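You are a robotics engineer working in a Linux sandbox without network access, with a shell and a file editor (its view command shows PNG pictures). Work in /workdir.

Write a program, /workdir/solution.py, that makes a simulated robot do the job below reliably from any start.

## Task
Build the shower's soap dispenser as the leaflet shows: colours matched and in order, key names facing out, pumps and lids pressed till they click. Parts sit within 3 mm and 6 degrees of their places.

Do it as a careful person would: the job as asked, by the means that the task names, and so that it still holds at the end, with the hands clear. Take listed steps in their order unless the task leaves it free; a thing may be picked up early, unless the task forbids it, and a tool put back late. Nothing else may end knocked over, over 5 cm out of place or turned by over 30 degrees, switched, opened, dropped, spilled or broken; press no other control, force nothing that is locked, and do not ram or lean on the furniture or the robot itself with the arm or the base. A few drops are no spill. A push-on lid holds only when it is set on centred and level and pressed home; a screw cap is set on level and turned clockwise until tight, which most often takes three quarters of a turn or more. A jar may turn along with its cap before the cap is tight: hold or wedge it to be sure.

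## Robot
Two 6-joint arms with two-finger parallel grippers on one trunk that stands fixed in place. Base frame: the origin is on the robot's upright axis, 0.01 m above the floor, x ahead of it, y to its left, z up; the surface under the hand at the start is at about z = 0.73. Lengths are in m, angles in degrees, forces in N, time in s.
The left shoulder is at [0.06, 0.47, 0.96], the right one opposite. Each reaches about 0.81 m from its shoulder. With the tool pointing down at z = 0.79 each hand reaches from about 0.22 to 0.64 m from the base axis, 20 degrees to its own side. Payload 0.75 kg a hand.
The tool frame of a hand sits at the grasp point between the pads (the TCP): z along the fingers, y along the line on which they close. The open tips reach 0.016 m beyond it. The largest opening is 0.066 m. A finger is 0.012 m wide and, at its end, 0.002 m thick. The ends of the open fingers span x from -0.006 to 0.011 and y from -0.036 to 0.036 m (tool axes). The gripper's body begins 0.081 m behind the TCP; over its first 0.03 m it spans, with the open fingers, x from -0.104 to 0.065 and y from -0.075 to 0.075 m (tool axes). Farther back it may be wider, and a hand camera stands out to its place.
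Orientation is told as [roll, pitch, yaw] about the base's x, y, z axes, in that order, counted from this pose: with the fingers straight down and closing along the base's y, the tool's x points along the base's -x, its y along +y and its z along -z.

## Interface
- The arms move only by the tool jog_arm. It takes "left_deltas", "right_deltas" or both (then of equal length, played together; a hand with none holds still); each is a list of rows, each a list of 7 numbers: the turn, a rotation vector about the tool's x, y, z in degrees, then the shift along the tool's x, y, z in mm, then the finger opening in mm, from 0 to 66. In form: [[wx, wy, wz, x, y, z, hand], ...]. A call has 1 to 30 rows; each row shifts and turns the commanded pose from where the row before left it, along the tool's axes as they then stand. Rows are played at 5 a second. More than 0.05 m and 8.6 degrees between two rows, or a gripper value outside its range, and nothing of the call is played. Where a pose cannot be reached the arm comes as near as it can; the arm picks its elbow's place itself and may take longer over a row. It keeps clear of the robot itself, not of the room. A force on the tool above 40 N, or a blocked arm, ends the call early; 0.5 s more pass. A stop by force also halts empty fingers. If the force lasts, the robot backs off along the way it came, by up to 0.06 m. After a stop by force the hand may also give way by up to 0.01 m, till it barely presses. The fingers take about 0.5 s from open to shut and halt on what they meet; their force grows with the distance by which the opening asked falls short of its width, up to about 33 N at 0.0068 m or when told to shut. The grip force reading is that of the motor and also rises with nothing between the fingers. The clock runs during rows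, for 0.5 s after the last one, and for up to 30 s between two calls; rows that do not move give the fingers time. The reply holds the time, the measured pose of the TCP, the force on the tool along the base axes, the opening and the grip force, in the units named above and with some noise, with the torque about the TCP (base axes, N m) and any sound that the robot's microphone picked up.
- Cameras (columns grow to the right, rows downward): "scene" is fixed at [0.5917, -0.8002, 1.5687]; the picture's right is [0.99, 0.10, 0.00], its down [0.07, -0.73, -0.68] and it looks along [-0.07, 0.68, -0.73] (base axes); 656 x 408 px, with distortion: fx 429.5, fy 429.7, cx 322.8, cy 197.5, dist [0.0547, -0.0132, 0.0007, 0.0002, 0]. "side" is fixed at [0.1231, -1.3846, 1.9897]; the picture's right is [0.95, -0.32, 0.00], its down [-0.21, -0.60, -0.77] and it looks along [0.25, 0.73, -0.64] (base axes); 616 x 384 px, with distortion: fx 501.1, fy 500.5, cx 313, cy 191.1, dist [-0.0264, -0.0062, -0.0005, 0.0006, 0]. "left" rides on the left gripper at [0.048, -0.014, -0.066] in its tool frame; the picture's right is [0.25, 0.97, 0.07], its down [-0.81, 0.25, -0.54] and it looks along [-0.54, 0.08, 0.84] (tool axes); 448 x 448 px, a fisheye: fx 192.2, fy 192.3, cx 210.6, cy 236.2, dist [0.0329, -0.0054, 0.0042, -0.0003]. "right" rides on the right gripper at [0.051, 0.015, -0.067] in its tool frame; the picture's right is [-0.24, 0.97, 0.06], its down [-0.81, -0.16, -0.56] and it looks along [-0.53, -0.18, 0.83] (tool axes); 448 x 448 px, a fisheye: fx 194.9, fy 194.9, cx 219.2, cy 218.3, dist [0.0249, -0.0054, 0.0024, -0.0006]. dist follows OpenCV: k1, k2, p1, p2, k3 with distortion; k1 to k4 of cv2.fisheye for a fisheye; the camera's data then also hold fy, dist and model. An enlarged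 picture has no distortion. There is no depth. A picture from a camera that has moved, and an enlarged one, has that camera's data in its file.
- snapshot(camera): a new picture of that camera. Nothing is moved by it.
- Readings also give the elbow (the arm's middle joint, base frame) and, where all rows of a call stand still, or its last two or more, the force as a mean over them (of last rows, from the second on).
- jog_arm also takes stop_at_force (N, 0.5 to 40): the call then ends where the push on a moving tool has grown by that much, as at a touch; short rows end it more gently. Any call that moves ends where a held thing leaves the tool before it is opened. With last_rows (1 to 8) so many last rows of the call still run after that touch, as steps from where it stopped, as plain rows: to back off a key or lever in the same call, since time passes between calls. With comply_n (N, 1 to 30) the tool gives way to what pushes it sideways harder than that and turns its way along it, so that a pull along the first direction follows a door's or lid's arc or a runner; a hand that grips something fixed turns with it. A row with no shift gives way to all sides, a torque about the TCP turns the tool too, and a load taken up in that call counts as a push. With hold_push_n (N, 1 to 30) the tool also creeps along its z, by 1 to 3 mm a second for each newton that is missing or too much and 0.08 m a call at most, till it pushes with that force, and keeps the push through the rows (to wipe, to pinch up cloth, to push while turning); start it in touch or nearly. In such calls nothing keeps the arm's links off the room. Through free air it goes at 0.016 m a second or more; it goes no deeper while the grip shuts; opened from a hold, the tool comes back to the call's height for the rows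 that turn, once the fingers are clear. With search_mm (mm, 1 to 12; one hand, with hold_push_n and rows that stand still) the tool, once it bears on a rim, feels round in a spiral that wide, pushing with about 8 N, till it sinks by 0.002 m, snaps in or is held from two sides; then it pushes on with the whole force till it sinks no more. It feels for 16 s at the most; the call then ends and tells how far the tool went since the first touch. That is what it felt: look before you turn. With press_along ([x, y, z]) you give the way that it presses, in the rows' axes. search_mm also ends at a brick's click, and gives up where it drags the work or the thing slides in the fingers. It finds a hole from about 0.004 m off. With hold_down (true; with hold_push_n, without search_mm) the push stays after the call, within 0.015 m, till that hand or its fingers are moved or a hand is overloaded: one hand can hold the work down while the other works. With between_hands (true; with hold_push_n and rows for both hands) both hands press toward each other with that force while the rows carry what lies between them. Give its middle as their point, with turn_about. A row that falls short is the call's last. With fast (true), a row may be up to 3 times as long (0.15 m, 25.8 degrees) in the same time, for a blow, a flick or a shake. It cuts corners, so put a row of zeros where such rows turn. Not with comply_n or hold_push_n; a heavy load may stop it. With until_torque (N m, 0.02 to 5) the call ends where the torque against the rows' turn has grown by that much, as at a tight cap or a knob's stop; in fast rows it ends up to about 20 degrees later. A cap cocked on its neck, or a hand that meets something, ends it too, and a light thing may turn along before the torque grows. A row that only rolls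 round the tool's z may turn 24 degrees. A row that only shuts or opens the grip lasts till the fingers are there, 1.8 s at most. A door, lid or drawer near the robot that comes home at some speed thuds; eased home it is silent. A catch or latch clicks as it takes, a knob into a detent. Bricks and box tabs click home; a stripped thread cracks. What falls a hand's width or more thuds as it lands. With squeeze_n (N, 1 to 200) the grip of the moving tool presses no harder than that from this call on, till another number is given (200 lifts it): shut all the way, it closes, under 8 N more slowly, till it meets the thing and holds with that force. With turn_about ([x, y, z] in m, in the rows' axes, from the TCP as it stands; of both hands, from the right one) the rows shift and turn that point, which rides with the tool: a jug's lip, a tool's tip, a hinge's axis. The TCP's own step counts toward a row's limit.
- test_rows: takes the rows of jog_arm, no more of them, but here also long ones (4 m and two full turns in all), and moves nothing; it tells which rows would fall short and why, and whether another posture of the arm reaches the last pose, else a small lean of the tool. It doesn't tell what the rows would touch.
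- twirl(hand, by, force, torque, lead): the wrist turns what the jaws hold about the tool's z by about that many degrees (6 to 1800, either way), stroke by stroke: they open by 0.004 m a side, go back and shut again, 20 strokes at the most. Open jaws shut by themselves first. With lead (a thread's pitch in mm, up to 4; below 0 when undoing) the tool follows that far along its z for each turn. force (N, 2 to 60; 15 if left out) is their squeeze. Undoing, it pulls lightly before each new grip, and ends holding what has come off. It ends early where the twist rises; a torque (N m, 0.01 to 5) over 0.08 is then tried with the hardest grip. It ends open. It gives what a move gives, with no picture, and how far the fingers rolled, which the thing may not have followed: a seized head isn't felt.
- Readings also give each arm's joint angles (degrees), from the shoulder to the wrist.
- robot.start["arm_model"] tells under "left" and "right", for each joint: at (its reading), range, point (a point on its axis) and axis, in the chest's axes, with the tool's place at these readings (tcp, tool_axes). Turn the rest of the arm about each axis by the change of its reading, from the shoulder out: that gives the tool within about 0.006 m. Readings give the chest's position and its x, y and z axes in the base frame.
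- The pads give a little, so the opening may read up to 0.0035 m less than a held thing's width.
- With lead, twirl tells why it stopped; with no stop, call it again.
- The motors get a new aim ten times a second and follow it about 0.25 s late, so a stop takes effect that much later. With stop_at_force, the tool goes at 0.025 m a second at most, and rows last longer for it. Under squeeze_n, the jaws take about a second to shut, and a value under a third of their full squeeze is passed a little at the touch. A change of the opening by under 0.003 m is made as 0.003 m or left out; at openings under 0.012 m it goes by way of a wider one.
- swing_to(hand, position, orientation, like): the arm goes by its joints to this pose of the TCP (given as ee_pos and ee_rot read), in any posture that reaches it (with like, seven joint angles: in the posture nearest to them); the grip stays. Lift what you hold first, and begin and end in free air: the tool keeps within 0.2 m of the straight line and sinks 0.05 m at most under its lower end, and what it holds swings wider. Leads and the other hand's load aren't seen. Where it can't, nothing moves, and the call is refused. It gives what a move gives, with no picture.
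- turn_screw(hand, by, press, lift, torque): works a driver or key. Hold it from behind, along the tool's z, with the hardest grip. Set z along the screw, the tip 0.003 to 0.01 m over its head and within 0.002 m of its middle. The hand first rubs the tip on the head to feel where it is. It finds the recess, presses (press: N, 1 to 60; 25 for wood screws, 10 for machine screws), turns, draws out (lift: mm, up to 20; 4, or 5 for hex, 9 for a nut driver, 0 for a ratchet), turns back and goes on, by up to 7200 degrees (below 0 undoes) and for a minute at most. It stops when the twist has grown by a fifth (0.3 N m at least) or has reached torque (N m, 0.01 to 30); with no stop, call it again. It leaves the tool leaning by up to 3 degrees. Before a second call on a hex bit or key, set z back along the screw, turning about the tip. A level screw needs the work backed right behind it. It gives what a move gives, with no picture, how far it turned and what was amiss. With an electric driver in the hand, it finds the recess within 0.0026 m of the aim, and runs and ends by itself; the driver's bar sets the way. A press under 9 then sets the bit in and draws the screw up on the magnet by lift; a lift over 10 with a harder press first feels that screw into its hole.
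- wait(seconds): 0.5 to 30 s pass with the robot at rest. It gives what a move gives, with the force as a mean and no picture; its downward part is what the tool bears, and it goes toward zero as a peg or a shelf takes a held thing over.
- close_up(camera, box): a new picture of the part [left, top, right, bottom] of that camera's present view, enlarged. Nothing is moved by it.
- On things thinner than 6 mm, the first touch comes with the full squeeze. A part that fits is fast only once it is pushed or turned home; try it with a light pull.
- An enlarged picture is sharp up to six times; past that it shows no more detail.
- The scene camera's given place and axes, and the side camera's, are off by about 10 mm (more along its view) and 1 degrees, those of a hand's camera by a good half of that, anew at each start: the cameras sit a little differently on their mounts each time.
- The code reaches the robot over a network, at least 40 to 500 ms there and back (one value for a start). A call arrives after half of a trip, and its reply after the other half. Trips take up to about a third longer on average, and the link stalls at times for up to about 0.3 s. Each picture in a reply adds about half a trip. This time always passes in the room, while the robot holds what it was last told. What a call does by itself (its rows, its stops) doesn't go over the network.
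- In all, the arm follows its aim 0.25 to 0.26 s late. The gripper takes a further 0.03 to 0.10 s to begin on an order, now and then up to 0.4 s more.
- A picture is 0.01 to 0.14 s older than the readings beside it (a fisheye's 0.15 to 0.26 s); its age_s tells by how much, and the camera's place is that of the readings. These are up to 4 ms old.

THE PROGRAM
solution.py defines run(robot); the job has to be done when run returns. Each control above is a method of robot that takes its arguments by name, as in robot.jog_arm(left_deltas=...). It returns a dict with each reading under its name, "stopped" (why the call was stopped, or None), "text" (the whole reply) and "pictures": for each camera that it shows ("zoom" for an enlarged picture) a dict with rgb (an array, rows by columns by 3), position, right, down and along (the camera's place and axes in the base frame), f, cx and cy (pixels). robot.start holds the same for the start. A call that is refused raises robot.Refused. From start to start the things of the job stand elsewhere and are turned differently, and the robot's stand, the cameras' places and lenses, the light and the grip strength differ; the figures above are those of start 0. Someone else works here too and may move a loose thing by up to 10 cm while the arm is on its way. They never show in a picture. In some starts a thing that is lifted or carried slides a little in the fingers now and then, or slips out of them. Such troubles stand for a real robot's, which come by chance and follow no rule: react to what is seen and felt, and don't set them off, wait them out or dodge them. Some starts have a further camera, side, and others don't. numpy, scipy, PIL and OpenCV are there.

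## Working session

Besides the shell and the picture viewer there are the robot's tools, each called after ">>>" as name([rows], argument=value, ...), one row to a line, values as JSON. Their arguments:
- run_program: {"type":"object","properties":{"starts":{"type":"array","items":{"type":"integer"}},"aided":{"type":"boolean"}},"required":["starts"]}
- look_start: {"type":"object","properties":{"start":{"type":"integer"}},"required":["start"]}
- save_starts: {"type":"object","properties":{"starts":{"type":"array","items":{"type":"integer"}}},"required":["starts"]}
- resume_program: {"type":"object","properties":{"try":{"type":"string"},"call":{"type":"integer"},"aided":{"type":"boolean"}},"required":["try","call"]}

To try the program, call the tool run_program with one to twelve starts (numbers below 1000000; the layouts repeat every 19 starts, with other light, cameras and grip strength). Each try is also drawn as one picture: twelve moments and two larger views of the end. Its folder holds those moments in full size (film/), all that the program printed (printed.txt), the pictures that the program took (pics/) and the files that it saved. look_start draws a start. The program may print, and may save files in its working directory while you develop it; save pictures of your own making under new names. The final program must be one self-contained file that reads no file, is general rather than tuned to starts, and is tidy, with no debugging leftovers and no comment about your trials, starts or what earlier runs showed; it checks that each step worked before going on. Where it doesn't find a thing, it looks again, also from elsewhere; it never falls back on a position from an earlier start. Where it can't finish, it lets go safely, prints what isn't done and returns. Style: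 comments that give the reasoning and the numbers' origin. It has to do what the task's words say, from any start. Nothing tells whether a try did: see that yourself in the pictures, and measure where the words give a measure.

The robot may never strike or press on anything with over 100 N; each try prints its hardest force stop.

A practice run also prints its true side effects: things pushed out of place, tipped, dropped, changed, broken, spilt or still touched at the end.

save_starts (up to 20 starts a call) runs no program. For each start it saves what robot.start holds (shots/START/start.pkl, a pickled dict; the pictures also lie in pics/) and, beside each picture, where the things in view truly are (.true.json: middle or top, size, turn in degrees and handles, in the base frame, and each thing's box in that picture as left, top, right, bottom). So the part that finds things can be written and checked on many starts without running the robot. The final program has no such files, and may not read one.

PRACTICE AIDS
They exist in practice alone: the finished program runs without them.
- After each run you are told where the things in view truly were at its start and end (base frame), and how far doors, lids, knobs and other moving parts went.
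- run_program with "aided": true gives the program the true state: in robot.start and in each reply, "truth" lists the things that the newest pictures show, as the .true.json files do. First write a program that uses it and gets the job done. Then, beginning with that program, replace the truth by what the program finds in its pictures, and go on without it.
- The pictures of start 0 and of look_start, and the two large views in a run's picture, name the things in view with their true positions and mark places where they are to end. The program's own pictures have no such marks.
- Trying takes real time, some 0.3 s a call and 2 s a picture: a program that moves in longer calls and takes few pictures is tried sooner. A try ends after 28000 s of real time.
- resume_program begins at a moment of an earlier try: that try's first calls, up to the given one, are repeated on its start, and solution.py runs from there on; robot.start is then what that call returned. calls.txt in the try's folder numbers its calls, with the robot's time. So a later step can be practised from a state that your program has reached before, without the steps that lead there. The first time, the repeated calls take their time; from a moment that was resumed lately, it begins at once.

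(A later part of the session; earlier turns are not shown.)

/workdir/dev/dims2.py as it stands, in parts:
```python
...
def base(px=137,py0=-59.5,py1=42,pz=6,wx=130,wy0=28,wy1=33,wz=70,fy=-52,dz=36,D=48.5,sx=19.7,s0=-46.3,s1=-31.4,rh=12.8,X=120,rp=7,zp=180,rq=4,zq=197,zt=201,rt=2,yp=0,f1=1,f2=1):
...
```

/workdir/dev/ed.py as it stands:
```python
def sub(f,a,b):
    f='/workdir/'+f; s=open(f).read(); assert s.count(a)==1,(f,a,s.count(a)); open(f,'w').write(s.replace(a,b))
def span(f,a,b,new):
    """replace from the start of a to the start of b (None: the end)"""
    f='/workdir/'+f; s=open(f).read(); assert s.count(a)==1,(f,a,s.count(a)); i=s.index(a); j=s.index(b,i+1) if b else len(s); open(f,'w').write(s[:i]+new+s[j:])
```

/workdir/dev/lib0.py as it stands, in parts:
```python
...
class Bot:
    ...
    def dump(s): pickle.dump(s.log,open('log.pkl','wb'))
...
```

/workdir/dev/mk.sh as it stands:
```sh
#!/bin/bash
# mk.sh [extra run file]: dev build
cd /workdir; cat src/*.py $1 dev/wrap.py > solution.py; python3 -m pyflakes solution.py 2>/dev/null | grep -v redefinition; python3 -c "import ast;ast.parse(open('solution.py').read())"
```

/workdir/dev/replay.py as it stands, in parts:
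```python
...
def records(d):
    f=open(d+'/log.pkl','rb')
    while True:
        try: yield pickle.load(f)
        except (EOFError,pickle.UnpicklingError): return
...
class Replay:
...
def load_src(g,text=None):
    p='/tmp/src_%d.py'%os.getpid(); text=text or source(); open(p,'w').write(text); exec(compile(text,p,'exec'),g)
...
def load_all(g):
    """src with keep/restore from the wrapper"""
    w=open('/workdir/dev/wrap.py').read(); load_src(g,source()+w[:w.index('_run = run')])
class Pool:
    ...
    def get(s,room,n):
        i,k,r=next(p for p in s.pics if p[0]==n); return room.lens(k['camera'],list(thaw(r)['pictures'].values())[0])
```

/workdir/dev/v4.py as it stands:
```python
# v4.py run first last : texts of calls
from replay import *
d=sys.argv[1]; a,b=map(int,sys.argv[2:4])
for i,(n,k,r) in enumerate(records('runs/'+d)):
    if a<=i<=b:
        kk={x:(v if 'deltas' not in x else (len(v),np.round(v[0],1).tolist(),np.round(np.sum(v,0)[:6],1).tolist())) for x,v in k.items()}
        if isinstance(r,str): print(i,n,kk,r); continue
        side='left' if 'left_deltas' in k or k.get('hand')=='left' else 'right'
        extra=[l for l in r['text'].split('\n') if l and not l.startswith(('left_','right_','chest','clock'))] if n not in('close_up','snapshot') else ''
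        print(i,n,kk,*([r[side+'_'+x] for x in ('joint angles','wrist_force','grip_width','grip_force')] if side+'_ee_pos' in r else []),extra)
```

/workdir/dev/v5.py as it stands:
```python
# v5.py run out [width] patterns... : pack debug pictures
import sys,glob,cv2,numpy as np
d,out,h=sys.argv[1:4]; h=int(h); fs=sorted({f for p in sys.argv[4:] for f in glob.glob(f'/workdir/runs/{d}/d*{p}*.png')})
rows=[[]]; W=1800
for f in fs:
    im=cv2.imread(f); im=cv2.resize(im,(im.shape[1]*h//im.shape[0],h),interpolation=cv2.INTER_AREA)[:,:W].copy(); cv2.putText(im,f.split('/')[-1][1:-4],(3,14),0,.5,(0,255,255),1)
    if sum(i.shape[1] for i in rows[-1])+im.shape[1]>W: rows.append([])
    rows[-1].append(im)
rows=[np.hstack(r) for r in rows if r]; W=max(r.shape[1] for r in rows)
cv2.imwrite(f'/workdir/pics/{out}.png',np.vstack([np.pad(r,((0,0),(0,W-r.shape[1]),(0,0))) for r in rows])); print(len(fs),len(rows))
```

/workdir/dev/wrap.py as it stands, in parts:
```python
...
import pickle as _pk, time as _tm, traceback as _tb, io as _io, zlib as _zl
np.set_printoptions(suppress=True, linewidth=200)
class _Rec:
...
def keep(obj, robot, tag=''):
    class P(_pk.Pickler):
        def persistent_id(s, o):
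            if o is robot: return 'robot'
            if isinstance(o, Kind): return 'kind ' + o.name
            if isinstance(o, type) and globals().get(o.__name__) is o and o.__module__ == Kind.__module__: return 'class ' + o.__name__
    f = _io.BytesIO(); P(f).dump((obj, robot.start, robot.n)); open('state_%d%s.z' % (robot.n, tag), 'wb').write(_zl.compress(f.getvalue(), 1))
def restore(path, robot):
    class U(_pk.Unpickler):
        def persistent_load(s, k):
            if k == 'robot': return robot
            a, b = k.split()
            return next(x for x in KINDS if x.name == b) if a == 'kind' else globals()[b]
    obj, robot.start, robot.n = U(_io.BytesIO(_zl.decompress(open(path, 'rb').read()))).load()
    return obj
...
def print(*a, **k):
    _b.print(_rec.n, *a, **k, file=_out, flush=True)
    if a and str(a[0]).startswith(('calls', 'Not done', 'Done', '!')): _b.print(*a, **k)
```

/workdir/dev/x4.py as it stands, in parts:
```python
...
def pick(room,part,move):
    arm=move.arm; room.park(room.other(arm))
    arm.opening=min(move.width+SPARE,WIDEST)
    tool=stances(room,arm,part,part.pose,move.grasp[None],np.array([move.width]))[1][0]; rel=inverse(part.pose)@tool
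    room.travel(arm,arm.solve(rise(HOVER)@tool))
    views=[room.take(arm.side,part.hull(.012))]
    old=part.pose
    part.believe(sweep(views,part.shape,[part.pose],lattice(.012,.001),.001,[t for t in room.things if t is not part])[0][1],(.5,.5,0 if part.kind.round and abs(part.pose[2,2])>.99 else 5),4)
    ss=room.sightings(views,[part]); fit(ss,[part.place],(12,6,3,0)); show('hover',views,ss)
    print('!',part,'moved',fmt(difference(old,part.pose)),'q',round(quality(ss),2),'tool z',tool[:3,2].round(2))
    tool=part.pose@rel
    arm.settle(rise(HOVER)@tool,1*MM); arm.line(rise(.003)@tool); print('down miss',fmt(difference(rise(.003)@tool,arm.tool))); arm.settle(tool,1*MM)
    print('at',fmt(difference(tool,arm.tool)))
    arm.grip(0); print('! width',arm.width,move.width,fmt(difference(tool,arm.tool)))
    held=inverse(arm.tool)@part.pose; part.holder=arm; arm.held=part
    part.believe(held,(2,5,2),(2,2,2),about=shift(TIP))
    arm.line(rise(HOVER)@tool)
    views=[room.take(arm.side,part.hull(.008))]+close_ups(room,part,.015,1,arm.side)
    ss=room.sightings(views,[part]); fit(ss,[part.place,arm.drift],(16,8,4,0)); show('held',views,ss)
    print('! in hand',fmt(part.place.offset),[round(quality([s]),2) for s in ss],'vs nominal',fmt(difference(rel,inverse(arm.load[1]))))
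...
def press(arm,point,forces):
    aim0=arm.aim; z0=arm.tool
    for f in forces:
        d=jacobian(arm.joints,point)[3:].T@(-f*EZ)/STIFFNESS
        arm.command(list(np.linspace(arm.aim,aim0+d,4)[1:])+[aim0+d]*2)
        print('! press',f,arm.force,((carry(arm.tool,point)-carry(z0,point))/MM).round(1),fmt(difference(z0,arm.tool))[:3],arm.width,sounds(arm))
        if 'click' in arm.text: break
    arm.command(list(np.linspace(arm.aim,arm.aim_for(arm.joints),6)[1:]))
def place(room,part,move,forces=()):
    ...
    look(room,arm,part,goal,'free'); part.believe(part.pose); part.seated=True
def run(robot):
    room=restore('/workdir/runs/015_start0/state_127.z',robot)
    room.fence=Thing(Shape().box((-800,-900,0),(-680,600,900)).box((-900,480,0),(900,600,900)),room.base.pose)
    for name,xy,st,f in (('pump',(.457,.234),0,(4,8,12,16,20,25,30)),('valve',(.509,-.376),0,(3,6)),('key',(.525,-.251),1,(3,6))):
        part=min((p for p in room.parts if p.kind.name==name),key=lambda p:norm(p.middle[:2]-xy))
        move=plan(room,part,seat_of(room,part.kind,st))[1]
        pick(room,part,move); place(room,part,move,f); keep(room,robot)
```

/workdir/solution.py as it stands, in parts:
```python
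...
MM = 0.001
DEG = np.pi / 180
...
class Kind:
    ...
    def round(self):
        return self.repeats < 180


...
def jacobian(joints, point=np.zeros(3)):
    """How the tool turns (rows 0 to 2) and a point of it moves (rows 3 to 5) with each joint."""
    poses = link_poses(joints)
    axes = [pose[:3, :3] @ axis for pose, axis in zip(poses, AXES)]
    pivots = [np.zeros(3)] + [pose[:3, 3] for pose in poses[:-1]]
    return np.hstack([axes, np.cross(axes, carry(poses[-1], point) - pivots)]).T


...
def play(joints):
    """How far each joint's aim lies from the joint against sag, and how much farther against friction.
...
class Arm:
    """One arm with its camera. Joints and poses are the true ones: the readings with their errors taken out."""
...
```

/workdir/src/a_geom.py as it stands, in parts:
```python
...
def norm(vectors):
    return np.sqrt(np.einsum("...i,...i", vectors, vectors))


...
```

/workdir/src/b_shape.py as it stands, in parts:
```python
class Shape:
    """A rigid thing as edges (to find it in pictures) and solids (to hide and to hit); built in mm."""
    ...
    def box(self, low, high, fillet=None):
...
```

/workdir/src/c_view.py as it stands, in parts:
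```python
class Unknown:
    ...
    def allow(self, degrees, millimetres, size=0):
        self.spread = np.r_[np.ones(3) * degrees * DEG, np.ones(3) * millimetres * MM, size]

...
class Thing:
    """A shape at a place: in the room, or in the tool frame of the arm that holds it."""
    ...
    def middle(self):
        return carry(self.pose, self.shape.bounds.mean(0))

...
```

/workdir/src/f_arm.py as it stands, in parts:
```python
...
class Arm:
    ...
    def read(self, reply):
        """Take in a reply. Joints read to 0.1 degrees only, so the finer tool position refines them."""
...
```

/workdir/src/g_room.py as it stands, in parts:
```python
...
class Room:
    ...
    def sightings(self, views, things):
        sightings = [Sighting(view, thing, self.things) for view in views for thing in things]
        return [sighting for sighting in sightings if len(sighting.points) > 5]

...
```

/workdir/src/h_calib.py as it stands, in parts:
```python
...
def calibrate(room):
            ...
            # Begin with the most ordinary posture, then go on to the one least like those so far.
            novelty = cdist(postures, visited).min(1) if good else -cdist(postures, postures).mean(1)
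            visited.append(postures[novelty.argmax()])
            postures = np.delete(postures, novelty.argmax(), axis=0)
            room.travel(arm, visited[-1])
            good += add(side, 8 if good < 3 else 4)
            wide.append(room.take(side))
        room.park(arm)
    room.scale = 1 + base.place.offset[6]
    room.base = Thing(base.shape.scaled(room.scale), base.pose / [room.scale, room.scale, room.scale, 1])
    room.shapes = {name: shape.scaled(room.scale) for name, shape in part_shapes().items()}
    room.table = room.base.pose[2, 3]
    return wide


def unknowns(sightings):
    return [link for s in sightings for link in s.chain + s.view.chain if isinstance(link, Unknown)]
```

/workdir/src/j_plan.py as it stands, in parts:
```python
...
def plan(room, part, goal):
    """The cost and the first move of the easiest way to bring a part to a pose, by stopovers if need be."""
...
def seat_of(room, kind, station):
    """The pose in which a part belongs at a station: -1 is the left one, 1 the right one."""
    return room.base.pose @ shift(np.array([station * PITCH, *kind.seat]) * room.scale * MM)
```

View /workdir/pics/a2.png

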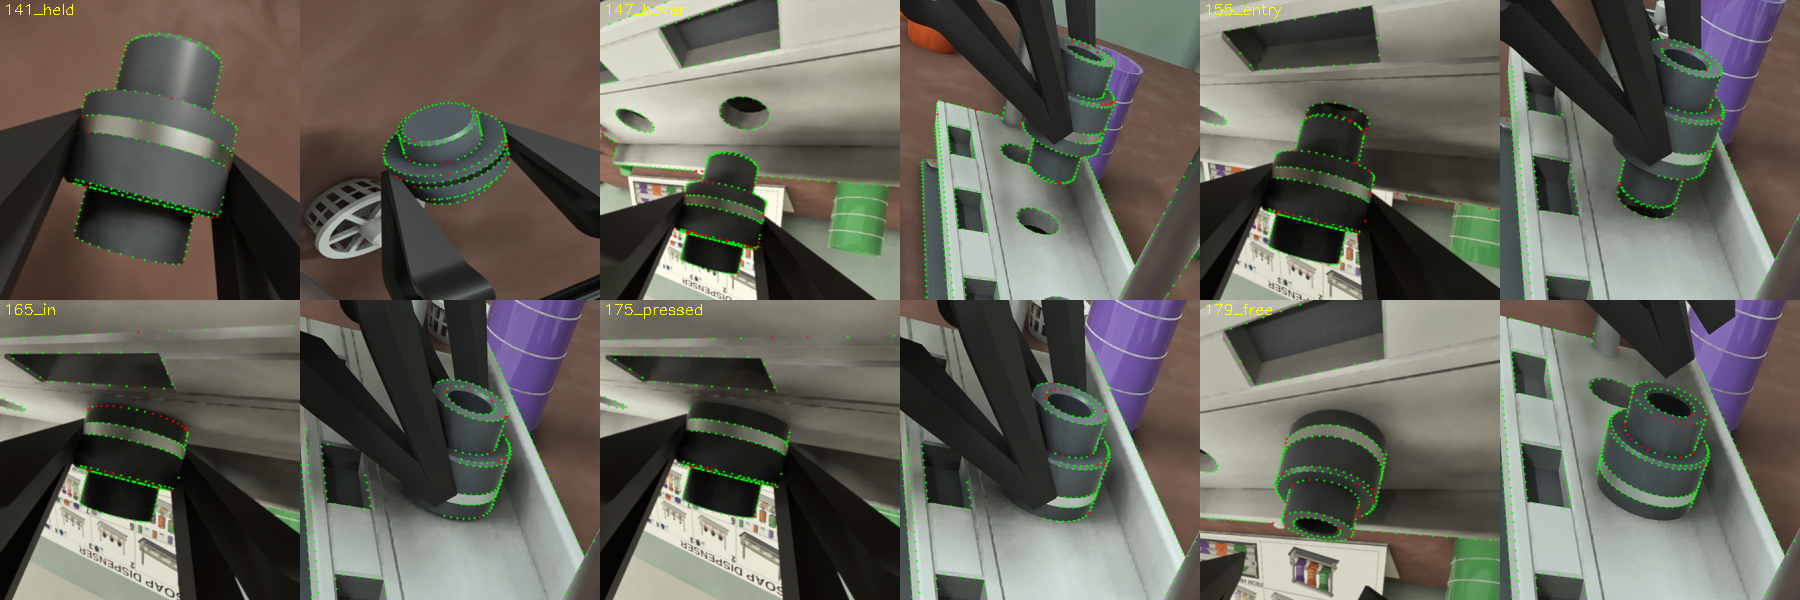

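```bash
cd /workdir && python3 - <<'EOF'
import sys; sys.path.insert(0,'dev')
from replay import *
last={}
for i,(n,k,r) in enumerate(records('runs/017_start0')):
    if isinstance(r,dict):
        for t in r.get('truth') or []:
            if t['name']=='soap pump' and abs(t['centre'][1])<.05 and last.get(0)!=t['centre']: last[0]=t['centre']; print(i+127,n,t['centre'],end='; ')
print(t)
EOF
python3 dev/v5.py 017_start0 a2 300 19?_ 2??_
```

```text
143 jog_arm [0.521, -0.005, 0.831]; 148 jog_arm [0.523, -0.006, 0.808]; 149 jog_arm [0.524, -0.005, 0.808]; 150 jog_arm [0.523, -0.003, 0.807]; 151 jog_arm [0.523, -0.006, 0.808]; 152 jog_arm [0.522, -0.006, 0.808]; 153 jog_arm [0.522, -0.007, 0.808]; 156 jog_arm [0.522, -0.005, 0.806]; 157 jog_arm [0.523, -0.006, 0.806]; 158 jog_arm [0.523, -0.005, 0.805]; 159 jog_arm [0.523, -0.006, 0.808]; 160 jog_arm [0.522, -0.005, 0.804]; 161 jog_arm [0.522, -0.007, 0.806]; 162 jog_arm [0.522, -0.006, 0.799]; 163 jog_arm [0.523, -0.006, 0.789]; 166 jog_arm [0.523, -0.006, 0.788]; 170 jog_arm [0.522, -0.006, 0.787]; {'name': 'soap pump', 'centre': [0.667, -0.138, 0.749], 'size': [0.038, 0.038, 0.049], 'yaw': 157.0, 'tilt': 90, 'foot_top_z': [0.73, 0.768]}
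13 5
```

```bash
cd /workdir && cat > /tmp/e.py <<'EOF'
exec(open('dev/ed.py').read())
sub('src/h_calib.py','''    room.scale = 1 + base.place.offset[6]
''','''    for unknown in unknowns(sightings):
        unknown.allow(0, 0)
    room.scale = 1 + base.place.offset[6]
''')
span('src/h_calib.py','def unknowns(',None,'''def unknowns(sightings):
    """The poses that are still free to move in these sightings."""
    links = [link for sighting in sightings for link in sighting.chain + sighting.view.chain]
    return [link for link in links if isinstance(link, Unknown) and link.spread.any()]
''')
span('dev/x4.py','def run(',None,'''def run(robot):
    room=restore('/workdir/runs/015_start0/state_127.z',robot)
    for u in [*room.fixed.values()]+[u for a in room.arms.values() for u in (a.stand,a.mount,*a.zeros)]: u.allow(0,0)
    room.fence=Thing(Shape().box((-800,-900,0),(-680,600,900)).box((-900,480,0),(900,600,900)),room.base.pose)
    for name,xy,st,f in (('pump',(.457,.234),0,(8,12,16,20,25,30)),('valve',(.509,-.376),0,(3,)),('key',(.525,-.251),1,(3,)),('tank',(.339,.461),0,(3,10)),('strainer',(.518,.301),0,(2,)),('lid',(.34,.127),0,(5,10,15,20,25,30))):
        part=min((p for p in room.parts if p.kind.name==name),key=lambda p:norm(p.middle[:2]-xy))
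        move=plan(room,part,seat_of(room,part.kind,st))[1]
        pick(room,part,move); place(room,part,move,f); keep(room,robot)
''')
sub('dev/x4.py',"if 'click' in arm.text","if 'snap' in arm.text or 'click' in arm.text")
s=open('dev/x4.py').read().replace("print('! ","print('").replace("print('!',","print("); open('dev/x4.py','w').write(s)
sub('dev/wrap.py',"np.set_printoptions(suppress=True, linewidth=200)","np.set_printoptions(suppress=True, linewidth=200, legacy='1.25')")
EOF
python3 /tmp/e.py; dev/mk.sh dev/x4.py
```

```text
(no output)
```

>>> resume_program(try="015_start0", call=127, aided=true)

```text
start 0: the program ran to its end; ended at 723 s after 286 calls; force stops 0; side effects: none; picture: runs/018_start0/film.png
truly, at the start (base frame, m): check valve middle [0.509, -0.376, 0.743], turned 137.0 degrees; green push key middle [0.731, -0.217, 0.749], turned -32.0 degrees; green soap tank middle [0.68, 0.129, 0.775], turned 11.0 degrees; filling strainer middle [0.661, -0.06, 0.749], turned -77.0 degrees; check valve middle [0.478, 0.133, 0.743], turned 5.0 degrees; orange push key middle [0.571, -0.405, 0.749], turned -166.0 degrees; orange soap tank middle [0.339, 0.461, 0.775], turned -77.0 degrees; filling strainer middle [0.518, 0.301, 0.749], turned 22.0 degrees; check valve middle [0.742, -0.31, 0.743], turned 40.0 degrees; purple push key middle [0.525, -0.251, 0.749], turned 19.0 degrees; purple soap tank middle [0.556, 0.178, 0.775], turned 2.0 degrees; filling strainer middle [0.748, -0.423, 0.749], turned -36.0 degrees; lock bar middle [0.452, -0.091, 0.737], turned -72.0 degrees; soap pump middle [0.457, 0.234, 0.749], turned -122.0 degrees; green tank lid middle [0.34, 0.127, 0.745], turned -88.0 degrees; soap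 pump middle [0.667, -0.138, 0.749], turned 157.0 degrees
truly, at the end (base frame, m): check valve middle [0.523, -0.006, 0.815], turned 137.0 degrees; green push key middle [0.731, -0.217, 0.749], turned -32.0 degrees; green soap tank middle [0.68, 0.129, 0.775], turned 11.0 degrees; filling strainer middle [0.661, -0.06, 0.749], turned -77.0 degrees; check valve middle [0.478, 0.133, 0.743], turned 5.0 degrees; orange push key middle [0.571, -0.405, 0.749], turned -166.0 degrees; orange soap tank middle [0.523, -0.006, 0.846], turned 87.0 degrees; filling strainer middle [0.523, -0.006, 0.888], turned -44.0 degrees; check valve middle [0.742, -0.31, 0.743], turned 40.0 degrees; purple push key middle [0.504, -0.089, 0.789], turned -76.0 degrees; purple soap tank middle [0.556, 0.178, 0.775], turned 2.0 degrees; filling strainer middle [0.748, -0.423, 0.749], turned -36.0 degrees; lock bar middle [0.452, -0.091, 0.737], turned -72.0 degrees; soap pump middle [0.522, -0.006, 0.787], turned 164.0 degrees; green tank lid middle [0.523, -0.006, 0.895], turned -155.0 degrees; soap pump middle [0.667, -0.138, 0.749], turned 157.0 degrees
calls 413 wall 403 in calls 389 cpu 16 clock 723 MB 187
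```

```bash
cd /workdir && grep -v "miss\| at \|width" runs/018_start0/out.txt | sed 's/  */ /g' | cut -c1-190
```

```text
127 plan grey pump 4.2 moves 1 left grip 31 [0.4 1.9]
129 grey pump moved [-0.1 -0.1 0. -0.7 0.8 -0.3] q 0.91 tool z [-0.34 -0.55 -0.76]
137 in hand [ 0.1 0.1 -0.3 -0.2 -1.2 -0.2] [0.89, 0.87] vs nominal [0.2 0.2 0.3 0.3 0.1 0.3]
141 watcher 53 1.603804278984072
143 hover grey pump tilt [ 0. -0.1] yaw 150.1 pos [-0.1 -2.3 43. ] hand [ 0.1 -0.3 -0.3 -0.3 -1.3 -0.3] drift [-0. 0. -0.1 0.4 0. 0.8] [0.81, 0.88] 0.91
151 entry grey pump tilt [-0. -0.6] yaw 149.4 pos [ 2.5 1.6 24.5] hand [-0. -0.4 -0.2 -0.4 -1.1 -0.2] drift [ 0. 0.1 -0.1 0.1 0.2 0.1] [0.82, 0.87] 0.9
158 down 13 [ 0. -0.1 149.7 -0. -0.3 15.3] [0. 2.7 3.7] []
159 down 0 [ 0.4 -0.1 149.6 0.3 0.3 1.7] [-6.2 8.5 4.5] []
161 in grey pump tilt [ 0.3 -0.2] yaw 149.7 pos [0.5 0. 1.8] hand [-0. -0.5 -0.1 -0.4 -1.2 -0.2] drift [-0. 0. 0. -0.1 -0.2 -0.2] [0.82, 0.82] 0.89
162 press 8 [-6.7 6.1 13.3] [ 0.2 -0. -0.2] [ 0. -0. -0.2] 0.0364 []
163 press 12 [-5.4 5. 16.1] [ 0.6 0.1 -0.3] [-0.1 -0.3 -0.2] 0.0364 []
164 press 16 [-6.3 7.3 19.4] [ 0.6 0.2 -0.3] [-0.3 -0.2 -0.3] 0.0364 []
165 press 20 [-6.6 3.4 23.8] [ 0.2 0.5 -1.1] [-0.3 -0.1 -0.3] 0.0364 ['heard: snap']
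168 pressed grey pump tilt [ 0. -0.] yaw 150.3 pos [ 0.1 -0.1 0.6] hand [ 0. -0.5 -0.2 -0.4 -1.2 -0.3] drift [-0. 0. 0. 0.1 -0.1 -0.2] [0.85, 0.86] 0.92
172 free grey pump tilt [0.1 0.1] yaw 150.3 pos [-0.1 -0.3 0.5] hand [-0. 0.2 0. -0.2 0.1 -0.1] drift [ 0. -0.1 0. 0.3 -0. 0.4] [0.86, 0.88] 0.92
172 plan blue valve 3.2 moves 1 right grip 33 [0.6 0.7]
177 blue valve moved [-0.2 0.1 -0. -0. 0.4 0.3] q 0.77 tool z [ 0.25 0.44 -0.87]
186 in hand [-3.6 0.7 1.9 -0.9 -4.1 2.5] [0.68, 0.46] vs nominal [ 3.8 -1.1 -1.9 0.1 2.6 -3.7]
190 watcher 63 1.2509953657196342
192 hover blue valve tilt [-3.4 -3.9] yaw 71.5 pos [ 1.9 -3. 47.1] hand [ 0. -0.2 -2.1 0.3 -2.7 -1.6] drift [-0. -0.1 -0. 0.6 0.3 1. ] [0.67, 0.65] 0.86
200 entry blue valve tilt [ 2.2 -2.3] yaw 72.5 pos [-2.5 3. 17.2] hand [-0.5 -2.8 -2.7 0.6 -2.6 -1.8] drift [-0. -0.1 -0. 0. -0.2 0.4] [0.67, 0.66] 0.87
207 down 6.5 [ 0.3 0.1 72.6 0.6 -0.4 6.9] [ 8.4 7.8 -1.3] []
208 down 0 [ 0.4 -0.1 72.6 0.4 0.6 2.9] [-12.3 -10.8 3.8] []
210 in blue valve tilt [-1.1 1.5] yaw 70.3 pos [ 0.9 -0.3 2.6] hand [ 0.3 -0.5 -0.6 1.4 -2.8 -1.5] drift [-0. -0.1 0. -0.1 0.2 -0.1] [0.68, 0.51] 0.86
211 press 3 [-7.1 -7.3 5.4] [ 0.1 -0.2 -1.5] [ 0.1 0.2 -0.1] 0.0112 []
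214 pressed blue valve tilt [ 2.4 -0.4] yaw 70.3 pos [-0.9 0.8 1.6] hand [-1. -4.3 0.3 0.6 -2.4 -2. ] drift [-0. -0.1 0. 0.3 0.1 -0.2] [0.79, 0.66] 0.89
218 free blue valve tilt [ 1.3 -0.3] yaw 70.3 pos [-0.3 0.3 1.6] hand [-1.1 -0.1 0. -0.3 -0.5 -0. ] drift [-0. -0. -0. 0.1 -0.4 -0.1] [0.88, 0.72] 0.9
218 plan purple key 2.5 moves 1 right grip 142 [0.4 0.1]
223 purple key moved [ 0.4 0. 0.1 -0.7 0. 1.3] q 0.86 tool z [-0.11 0.33 -0.94]
235 in hand [-0.4 0.2 0.2 -2.1 1.5 1.7] [0.79, 0.85] vs nominal [ 0.4 -0.1 -0. 1.6 0.1 -1.4]
239 watcher 37 0.9343511172282457
241 hover purple key tilt [ 0.1 -3. ] yaw 0.5 pos [-2.3 0.3 46.6] hand [-0.5 -2.8 -0.1 -1. 1.3 0.1] drift [-0. -0. -0.1 0.4 -0.1 0.9] [0.86, 0.78] 0.92
249 entry purple key tilt [0. 0.1] yaw -0.4 pos [ 1.3 1. 15.4] hand [-0.7 -2.8 -0.1 -1. 1.3 0.2] drift [-0. 0.1 -0. 0.5 -0.3 0.4] [0.85, 0.72] 0.9
256 down 6 [ 0.2 0. 0.1 -0.1 0.8 9. ] [-4. -4. 4.2] []
257 down 0 [0.5 0.1 0.2 0.1 1.1 8.8] [-2.5 -2.4 15.5] []
259 in purple key tilt [0.3 3. ] yaw -0.3 pos [-0.8 -0.3 9.7] hand [-0.7 0.7 0.4 -0.5 1.6 -0. ] drift [-0. -0.1 0. -0.2 0.5 -0.5] [0.8, 0.74] 0.87
260 press 3 [-4.8 -5.1 15. ] [-0.1 -0.1 0. ] [0.1 0. 0.1] 0.0462 []
263 pressed purple key tilt [0.2 3.2] yaw -0.5 pos [-0.6 -0.6 9.6] hand [-0.7 0.9 0.3 -0.5 1.5 0. ] drift [ 0. -0. 0. -0.1 -0.1 0.1] [0.78, 0.74] 0.88
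267 free purple key tilt [0.2 4.3] yaw -0.4 pos [0.2 1.7 7.9] hand [-0.2 1.1 0.1 2.7 -0.2 -1.7] drift [ 0. 0. 0. -0.2 -0.2 0.1] [0.29, 0.38] 0.72
267 plan orange tank 3.0 moves 1 left grip 4 [0.2 0.8]
271 orange tank moved [ 0. -0.1 -0. 1.2 -1.4 3. ] q 0.82 tool z [-0.64 -0. -0.76]
286 in hand [ 0.5 -0. 0.7 0.1 -0.7 -0.5] [0.76, 0.89] vs nominal [-0.5 0.1 -0.6 -1.1 0.6 0.5]
290 watcher 35 1.1291788477752402
292 hover orange tank tilt [-3.1 1.8] yaw -121.2 pos [ 3. -4. 45.2] hand [-2.9 -0.1 -0.2 -0.1 0.8 -0.8] drift [-0.1 0.1 -0.1 -0.5 -0.2 0.4] [0.71, 0.88] 0.86
296 entry orange tank tilt [ 0.6 -0.3] yaw -120.8 pos [-0.7 0.9 30.2] hand [-2.3 -0. -0.1 0. 0.5 -0.8] drift [-0.1 0. -0. -0.1 -0.2 -0. ] [0.75, 0.86] 0.83
303 down 7.5 [ -0.2 0.2 -120.7 0.4 -1. 6.3] [-1. 1.3 0.6] []
304 down 0 [ -0.2 0.2 -121.2 1.1 -1.2 1.5] [-0.6 1.9 3.8] []
306 in orange tank tilt [ 0.3 -0.1] yaw -121.4 pos [ 0.8 -1. 1.5] hand [-2.3 0.1 0.2 0.2 0.5 -0.8] drift [-0. -0.1 -0. -0.1 -0.1 0.1] [0.76, 0.84] 0.86
307 press 3 [-2.2 0.3 8.3] [ 0.7 -0.3 -0.1] [ 0. 0.3 -0.1] 0.0473 []
308 press 10 [ 0.8 -3.3 12.1] [ 0.6 0.1 -0.1] [ 0.1 0.3 -0.5] 0.0473 []
311 pressed orange tank tilt [0.2 0.1] yaw -121.0 pos [ 0.5 -1. 1.4] hand [-2.4 -0.2 0.2 0.1 0.5 -0.9] drift [-0.1 0. -0. -0. -0.1 -0. ] [0.75, 0.85] 0.86
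315 free orange tank tilt [-0.8 0.6] yaw -121.0 pos [ 0.2 -0.7 1. ] hand [-1.1 0.3 0. 0.4 1.2 -0.4] drift [-0. -0. -0. -0.3 -0.3 0.1] [0.83, 0.84] 0.87
315 plan grey strainer 3.1 moves 1 left grip 33 [0.5 0.6]
320 grey strainer moved [ 0.1 0.4 -0. -1. -0.7 2.7] q 0.86 tool z [ 0.48 0.17 -0.86]
333 in hand [ 0.1 0.4 -0. -0. 0.5 -0. ] [0.82, 0.83] vs nominal [-0.1 -0.6 0.7 0.4 0.1 -0.4]
336 watcher 92 -0.04652083274302536
338 hover grey strainer tilt [-0.3 0.1] yaw 10.1 pos [-3.3 0.2 45.6] hand [ 0.1 0.1 -0.1 -0.1 0.4 -0. ] drift [ 0.2 -0.1 -0. 0.9 0.1 0.5] [0.79, 0.85] 0.82
342 entry grey strainer tilt [0.1 0. ] yaw 10.1 pos [-0.1 -0.1 24.6] hand [ 0. 0.3 -0. 0. 0.4 -0.1] drift [ 0. -0. -0. -0. 0.1 0.1] [0.76, 0.86] 0.84
349 down 6 [-0.2 0.3 10.1 -1.2 -1.4 4.1] [ 9.3 -9.8 0.1] []
350 down 0 [-0.2 0.3 10.2 -1.7 -1.2 0.7] [-6.2 5.1 3.5] []
352 in grey strainer tilt [-0.1 -0.2] yaw 10.2 pos [-1.5 -1. 0.5] hand [-0.1 -0.2 0.1 -0.1 0.4 -0.1] drift [-0. -0. -0.1 0.2 -0. 0.2] [0.75, 0.82] 0.85
353 press 2 [-6.3 6.2 6.1] [ 0.6 -0.5 -0.3] [-0. -0. 0.] 0.0105 []
356 pressed grey strainer tilt [-0.1 -0.1] yaw 10.2 pos [-0.4 -0.4 0.3] hand [-0. 0.1 0. -0.1 0.4 -0.1] drift [ 0. -0.1 0. 0. 0. -0.3] [0.66, 0.82] 0.82
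360 free grey strainer tilt [ 0.1 -0. ] yaw 10.2 pos [-1.1 -0.8 0.4] hand [ 0.1 0.1 0. -0.5 0.5 0.1] drift [ 0.1 -0. -0. 0.1 0.2 0.3] [0.83, 0.83] 0.87
360 plan green lid 3.4 moves 1 left grip 32 [0.9 0.5]
364 green lid moved [ 0.1 0.4 -0. -0.1 -0.3 2.1] q 0.89 tool z [ 0.56 0.32 -0.76]
379 in hand [ 0.3 0.3 0. -0. 1.5 -0.6] [0.81, 0.86] vs nominal [-0.3 -0.3 -0. -0.8 0.2 0.5]
383 watcher 78 1.1951639192825798
385 hover green lid tilt [-0.4 -0. ] yaw 10.4 pos [-2.8 0.9 46.4] hand [ 0.1 0.3 0.2 0.1 1.7 -0.6] drift [ 0.1 -0.1 -0.1 1.4 0.4 0.1] [0.82, 0.85] 0.81
393 entry green lid tilt [-0.4 -0.1] yaw 10.3 pos [ 0.9 0.5 30.4] hand [ 0.2 0.3 0.2 -0. 1.6 -0.6] drift [ 0. -0.1 -0. -0.6 -0. 0.1] [0.78, 0.87] 0.81
397 down 8 [ 0.3 -0.2 10.1 0.9 -0. 11.8] [ 0.8 -0.9 3.9] []
398 down 0 [ 0.4 -0.7 10.2 0.9 1.5 8.2] [-1.4 2.5 6.1] []
400 in green lid tilt [0.8 0.8] yaw 10.5 pos [0.5 0.4 7.8] hand [ 0.1 2.4 0.3 0.2 1.7 -0.3] drift [-0.1 -0.2 -0.3 0.9 -0.6 -0.3] [0.82, 0.88] 0.83
401 press 5 [-0.1 -0.9 6.2] [-1.9 0.9 -7. ] [ 0.1 0.7 -0.2] 0.0541 []
402 press 10 [-2.1 0.4 11.5] [-2.6 2.6 -7.9] [-0.4 1.4 -0. ] 0.0541 []
403 press 15 [ 2.4 -2.4 17. ] [-2.9 2.9 -8.1] [-0.4 1.5 -0.1] 0.0541 []
404 press 20 [ 2.1 -3.4 22.1] [-3. 3.8 -8.4] [-0.6 1.7 -0.1] 0.0541 []
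405 press 25 [ 3.2 -3.9 26.6] [-4.6 5.3 -9.6] [-0.9 2.3 -0. ] 0.0541 []
406 press 30 [ 3.2 -3.9 28.4] [ -7. 6.9 -11.7] [-1. 3.1 -0.2] 0.0541 []
409 pressed green lid tilt [4.2 8.1] yaw 11.2 pos [-5.3 -3.1 -3.9] hand [ 2.9 6.7 -2.1 0.7 2.6 1.9] drift [ 0. 0.4 0.1 -2. 0. 0.2] [0.55, 0.11] 0.49
413 free green lid tilt [0.6 0.7] yaw 11.2 pos [ 0.3 -0.2 -0.8] hand [-1.7 -8.1 0. 2.2 -4.3 3.2] drift [-0. -0.1 0. 1.4 -0.2 0. ] [0.91, 0.87] 0.84
413 calls 413 wall 403 in calls 389 cpu 16 clock 723 MB 187
```

```bash
cd /workdir && python3 dev/v4.py 018_start0 0 400 | grep -i heard | sed 's/{.*}//' | cut -c1-200; python3 dev/v5.py 018_start0 a2 300 200_ 218_ 259_ 296_ 306_ 315_ 352_ 393_ 400_ 409_ 413_ 249_
```

```text
38 jog_arm  [54.2, 54.7, 0.0, 66.6, -63.5, 32.6, 89.1] [-6.6, 3.4, 23.8] 0.0364 32.6 ["left joints allow a turn about the tool's z of: [260.0, -80.0]", 'heard: snap']
12 4
```

View /workdir/pics/a2.png

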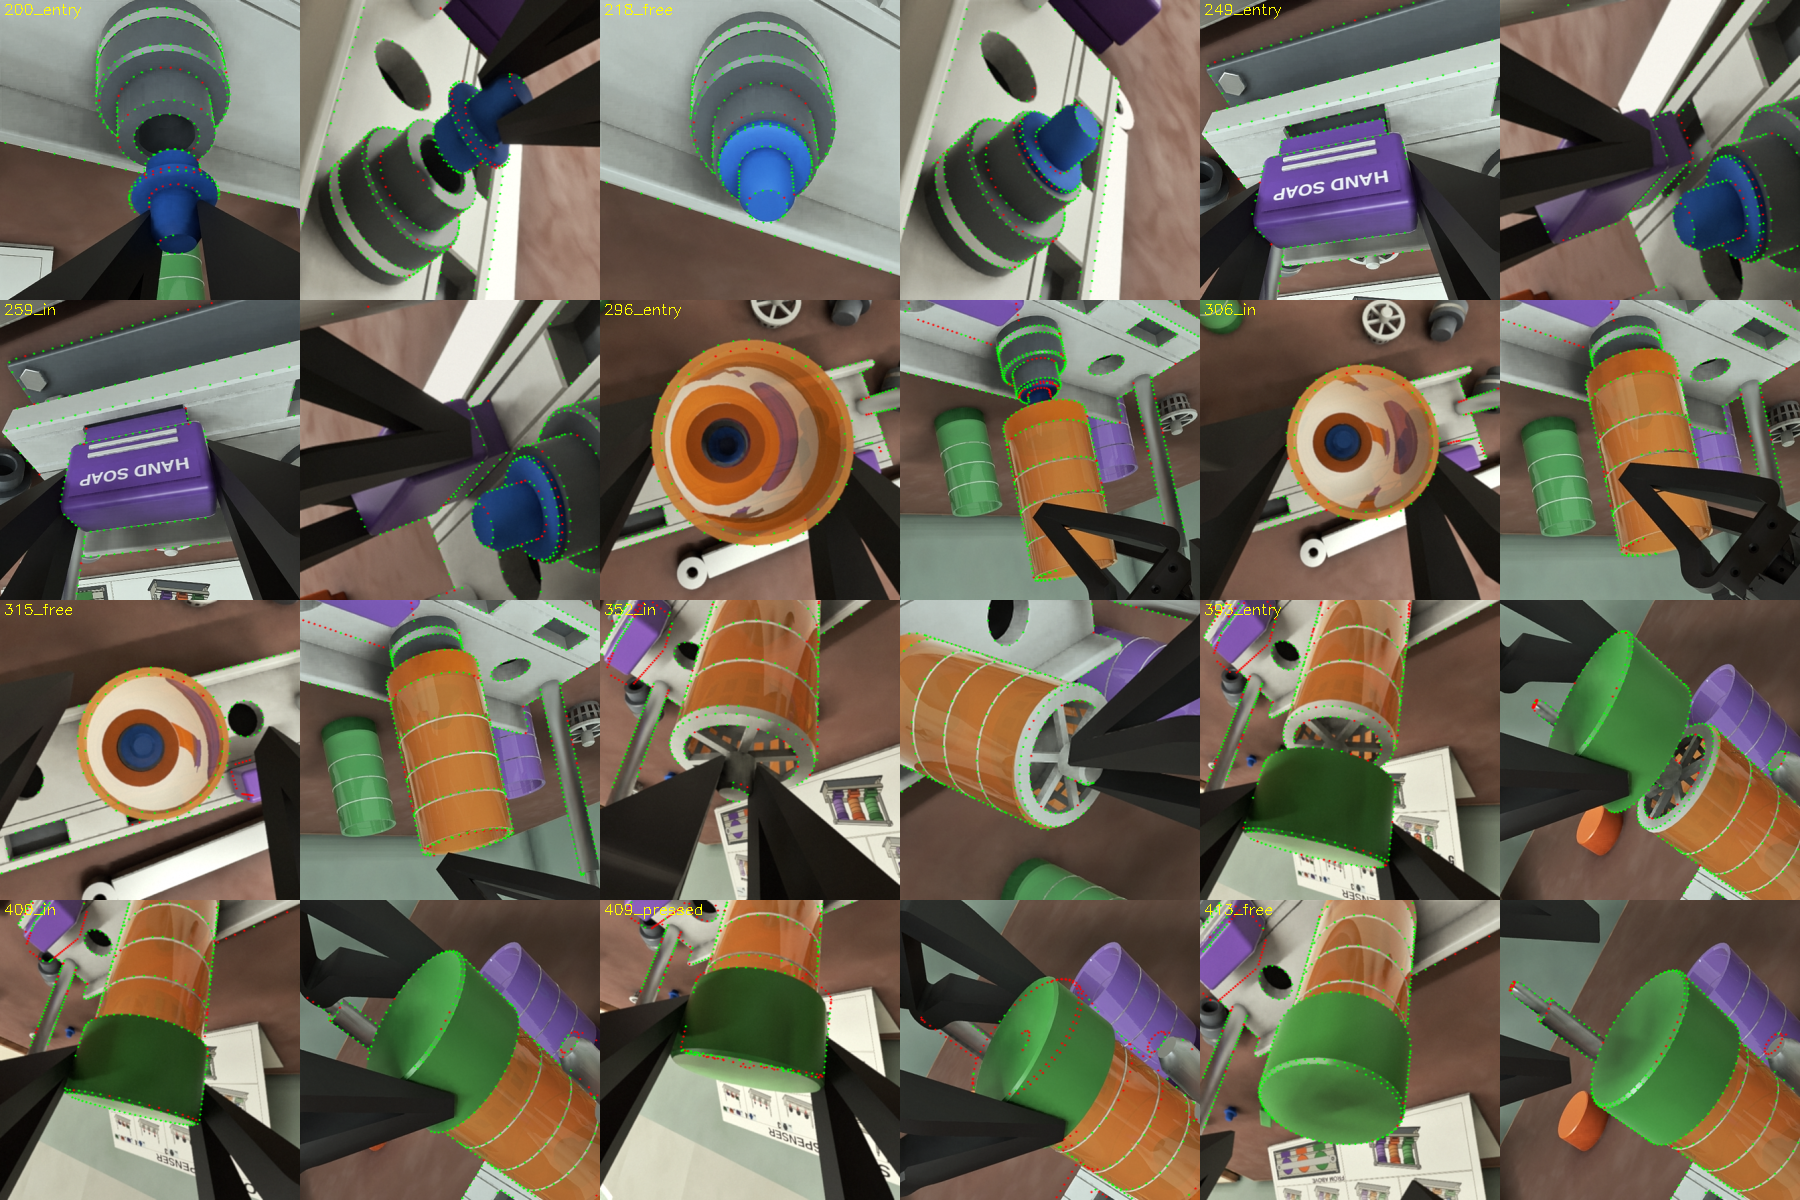

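```bash
cd /workdir && cat > dev/t20.py <<'EOF'
from replay import *
import builtins
src=open('runs/018_start0/solution.py').read(); load_src(globals(),src[:src.index('_run = run')])
robot=_rec=Replay('runs/018_start0'); os.chdir('/tmp'); D=[]
show=keep=print=lambda *a:0
c0,f0=Arm.command,Arm.follow
def command(s,aims,**o):
    a,r=s.aim,s.reading; c0(s,aims,**o); D.append(dict(n=robot.n,side=s.side,aim0=a,r0=r,aims=np.array(aims),r=s.reading,lean=s.leaning.copy(),trim=s.trim.copy()))
def follow(s,path,free=True):
    f0(s,path,free); D[-1].update(goal=path[-1]-s.offsets,free=free)
Arm.command,Arm.follow=command,follow
try: run(robot)
except End as e: builtins.print(e)
pickle.dump(D,open('/tmp/D.pkl','wb'))
f=lambda v:' '.join('%5.2f'%x for x in v/DEG)
for d in D:
    if 144<=d['n']<=157 or 242<=d['n']<=255:
        J=jacobian(d['r'])
        builtins.print(d['n'],'want',f(d['goal']-d['r0']),'|got',f(d['r']-d['r0']),'|aim-r-sag',f(d['aims'][-1]-d['r']-play(d['r'])[0]),'|',(J[3:]@(d['r']-d['goal'])/MM).round(1))
        if d['n'] in(157,255): builtins.print(f(d['r']),f(play(d['r'])[1]))
EOF
python3 dev/t20.py
```

```text
144 want  0.25  2.53 -0.38  2.62 -1.36 -3.09 |got  0.42  2.56 -0.54  2.65 -1.59 -3.34 |aim-r-sag  0.26  0.86 -0.61  0.19 -0.09  0.17 | [1.7 0.  0.9]
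145 want -0.14 -0.10  0.38  0.32  0.02 -0.36 |got  0.04 -0.00  0.30  0.26  0.41 -0.04 |aim-r-sag -0.37 -0.94  0.47  0.25 -0.16 -0.15 | [ 1.8  2.7 -0.8]
146 want -0.30  0.11 -0.43 -0.39  0.25  0.31 |got -0.40  0.04 -0.30 -0.04  0.13 -0.37 |aim-r-sag -0.27  0.83 -0.66 -0.44 -0.05  0.93 | [-0.7 -0.9  0.6]
147 want  0.14 -0.04  0.19  0.07 -0.22  0.08 |got  0.03  0.01  0.30 -0.01 -0.62  0.70 |aim-r-sag  0.28 -0.92  0.23 -0.02  0.04  0.30 | [-1.7 -1.7 -1.3]
148 want  0.21 -0.14  0.01 -0.19  0.06  0.15 |got  0.19 -0.10  0.04 -1.10  0.67  0.48 |aim-r-sag  0.30 -0.96  0.21  0.55 -0.26 -0.03 | [-1.1  2.3 -2.2]
149 want -0.03  0.13 -0.55  0.09 -0.04  0.18 |got -0.02  0.02 -0.63  1.09 -0.58  0.12 |aim-r-sag -0.16  0.86 -0.71 -0.10 -0.05  0.04 | [ 1.4 -2.3  3.5]
152 want  0.11  0.02  0.82  0.09 -0.60 -0.60 |got  0.07 -0.02  1.16  0.10 -0.52 -1.32 |aim-r-sag  0.32  0.89 -0.05 -0.11 -0.12  0.35 | [-1.1  1.2 -1.8]
153 want  0.04  0.08 -0.49 -0.36  0.07  0.80 |got  0.06  0.02 -0.42 -0.11  0.12  0.20 |aim-r-sag  0.29  0.96 -1.11 -0.70  0.15  1.35 | [0.4 0.4 0.6]
154 want -0.04  0.04  0.05  0.11 -0.11  0.21 |got -0.02  0.07  0.05 -0.10 -0.33  0.68 |aim-r-sag -0.17  0.93 -0.10 -0.15  0.06  0.73 | [-0.2 -0.5 -0.5]
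155 want  0.06 -0.10  0.10 -0.01 -0.04  0.05 |got  0.11 -0.04 -0.01 -0.08  0.03  0.21 |aim-r-sag  0.22 -0.83  0.01 -0.08 -0.02  0.56 | [ 0.6  0.4 -0.1]
156 want -0.08 -0.02  0.01  0.01  0.07 -0.06 |got  0.00 -0.04 -0.01  0.00  0.27  0.01 |aim-r-sag -0.31 -0.81  0.02 -0.08  0.10  0.09 | [0.9 1.3 0.3]
157 want -0.17  0.14 -0.23 -0.09  0.18  0.01 |got -0.08  0.12 -0.39  0.09 -0.00 -0.50 |aim-r-sag -0.40  0.91 -0.81 -0.60  0.28  0.60 | [ 1.3 -0.6  1.6]
-54.01 63.62 55.77 60.70 32.77 -86.01  0.22  0.85  0.50  0.17  0.16  0.20
242 want -0.77  4.37 -2.34  1.88  0.44 -1.04 |got -0.68  4.14 -1.81  1.81  0.29 -0.68 |aim-r-sag -0.18  0.90 -0.49 -0.06  0.06 -0.08 | [-1.8 -0.6 -0.5]
243 want -0.09  0.32 -0.71  0.09  0.37 -0.20 |got -0.03  0.43 -0.91  0.12  0.41 -0.23 |aim-r-sag -0.24  0.79 -0.29 -0.09  0.03 -0.05 | [-0.   1.  -0.1]
244 want -0.08 -0.16  0.28  0.01 -0.13 -0.06 |got -0.08 -0.06  0.18 -0.02  0.06  0.12 |aim-r-sag -0.25 -0.99  0.80 -0.07 -0.49 -0.23 | [-0.2 -0.3 -0.6]
245 want  0.01  0.01 -0.12  0.01  0.06 -0.08 |got -0.04 -0.06 -0.38  0.27  0.35 -0.38 |aim-r-sag -0.19 -0.93  0.06 -0.32 -0.46  0.07 | [0.3 0.4 1.8]
246 want -0.01  0.05  0.26 -0.04 -0.31  0.06 |got -0.05 -0.00  0.86 -0.51 -0.95  0.45 |aim-r-sag -0.16  0.81  0.46 -0.20 -0.14  0.09 | [ 0.3 -1.6 -2.1]
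247 want  0.16 -0.02 -0.38  0.01  0.43  0.08 |got  0.03  0.00 -0.85  0.04  0.92  0.13 |aim-r-sag  0.42 -0.89 -0.07 -0.22 -0.31  0.04 | [ 1.6 -0.6  2. ]
250 want  0.16  0.18  0.38 -0.11 -0.62 -0.10 |got  0.23  0.33  0.58 -0.21 -0.60 -0.09 |aim-r-sag  0.35  0.64  0.73 -0.12 -0.66 -0.36 | [-1.4 -0.7 -2.6]
251 want -0.05  0.06 -0.64  0.11  0.48 -0.16 |got  0.02  0.11 -1.16  0.10  0.72 -0.30 |aim-r-sag -0.16  0.59  0.25  0.23 -0.58 -0.23 | [1.  1.7 2.2]
252 want -0.05 -0.23  0.89 -0.08 -0.66  0.11 |got  0.00 -0.07  0.75 -0.02 -0.40  0.30 |aim-r-sag -0.22 -1.25  1.39 -0.17 -1.16 -0.02 | [-0.8  0.1 -1. ]
253 want -0.08  0.03 -0.27  0.06  0.20 -0.14 |got -0.08  0.00  0.03  0.30 -0.51 -0.22 |aim-r-sag -0.22  0.46  0.09 -0.08 -0.12 -0.34 | [-0.1  1.2 -1. ]
254 want -0.12 -0.31  0.40  0.02 -0.11 -0.11 |got -0.22 -0.44  0.49  0.10 -0.07 -0.33 |aim-r-sag -0.11 -1.10  1.00 -0.15 -0.48 -0.12 | [ 0.4 -0.9  0.7]
255 want  0.10  0.15 -0.14 -0.06  0.01  0.14 |got  0.06  0.03 -0.13 -0.48 -0.05  0.37 |aim-r-sag  0.37  0.70 -0.01 -0.07 -0.41  0.05 | [ 1.4 -0.7  1.4]
43.26 58.14 55.04 -11.49 52.86 33.95  0.22  0.84  0.50  0.17  0.16  0.20
```

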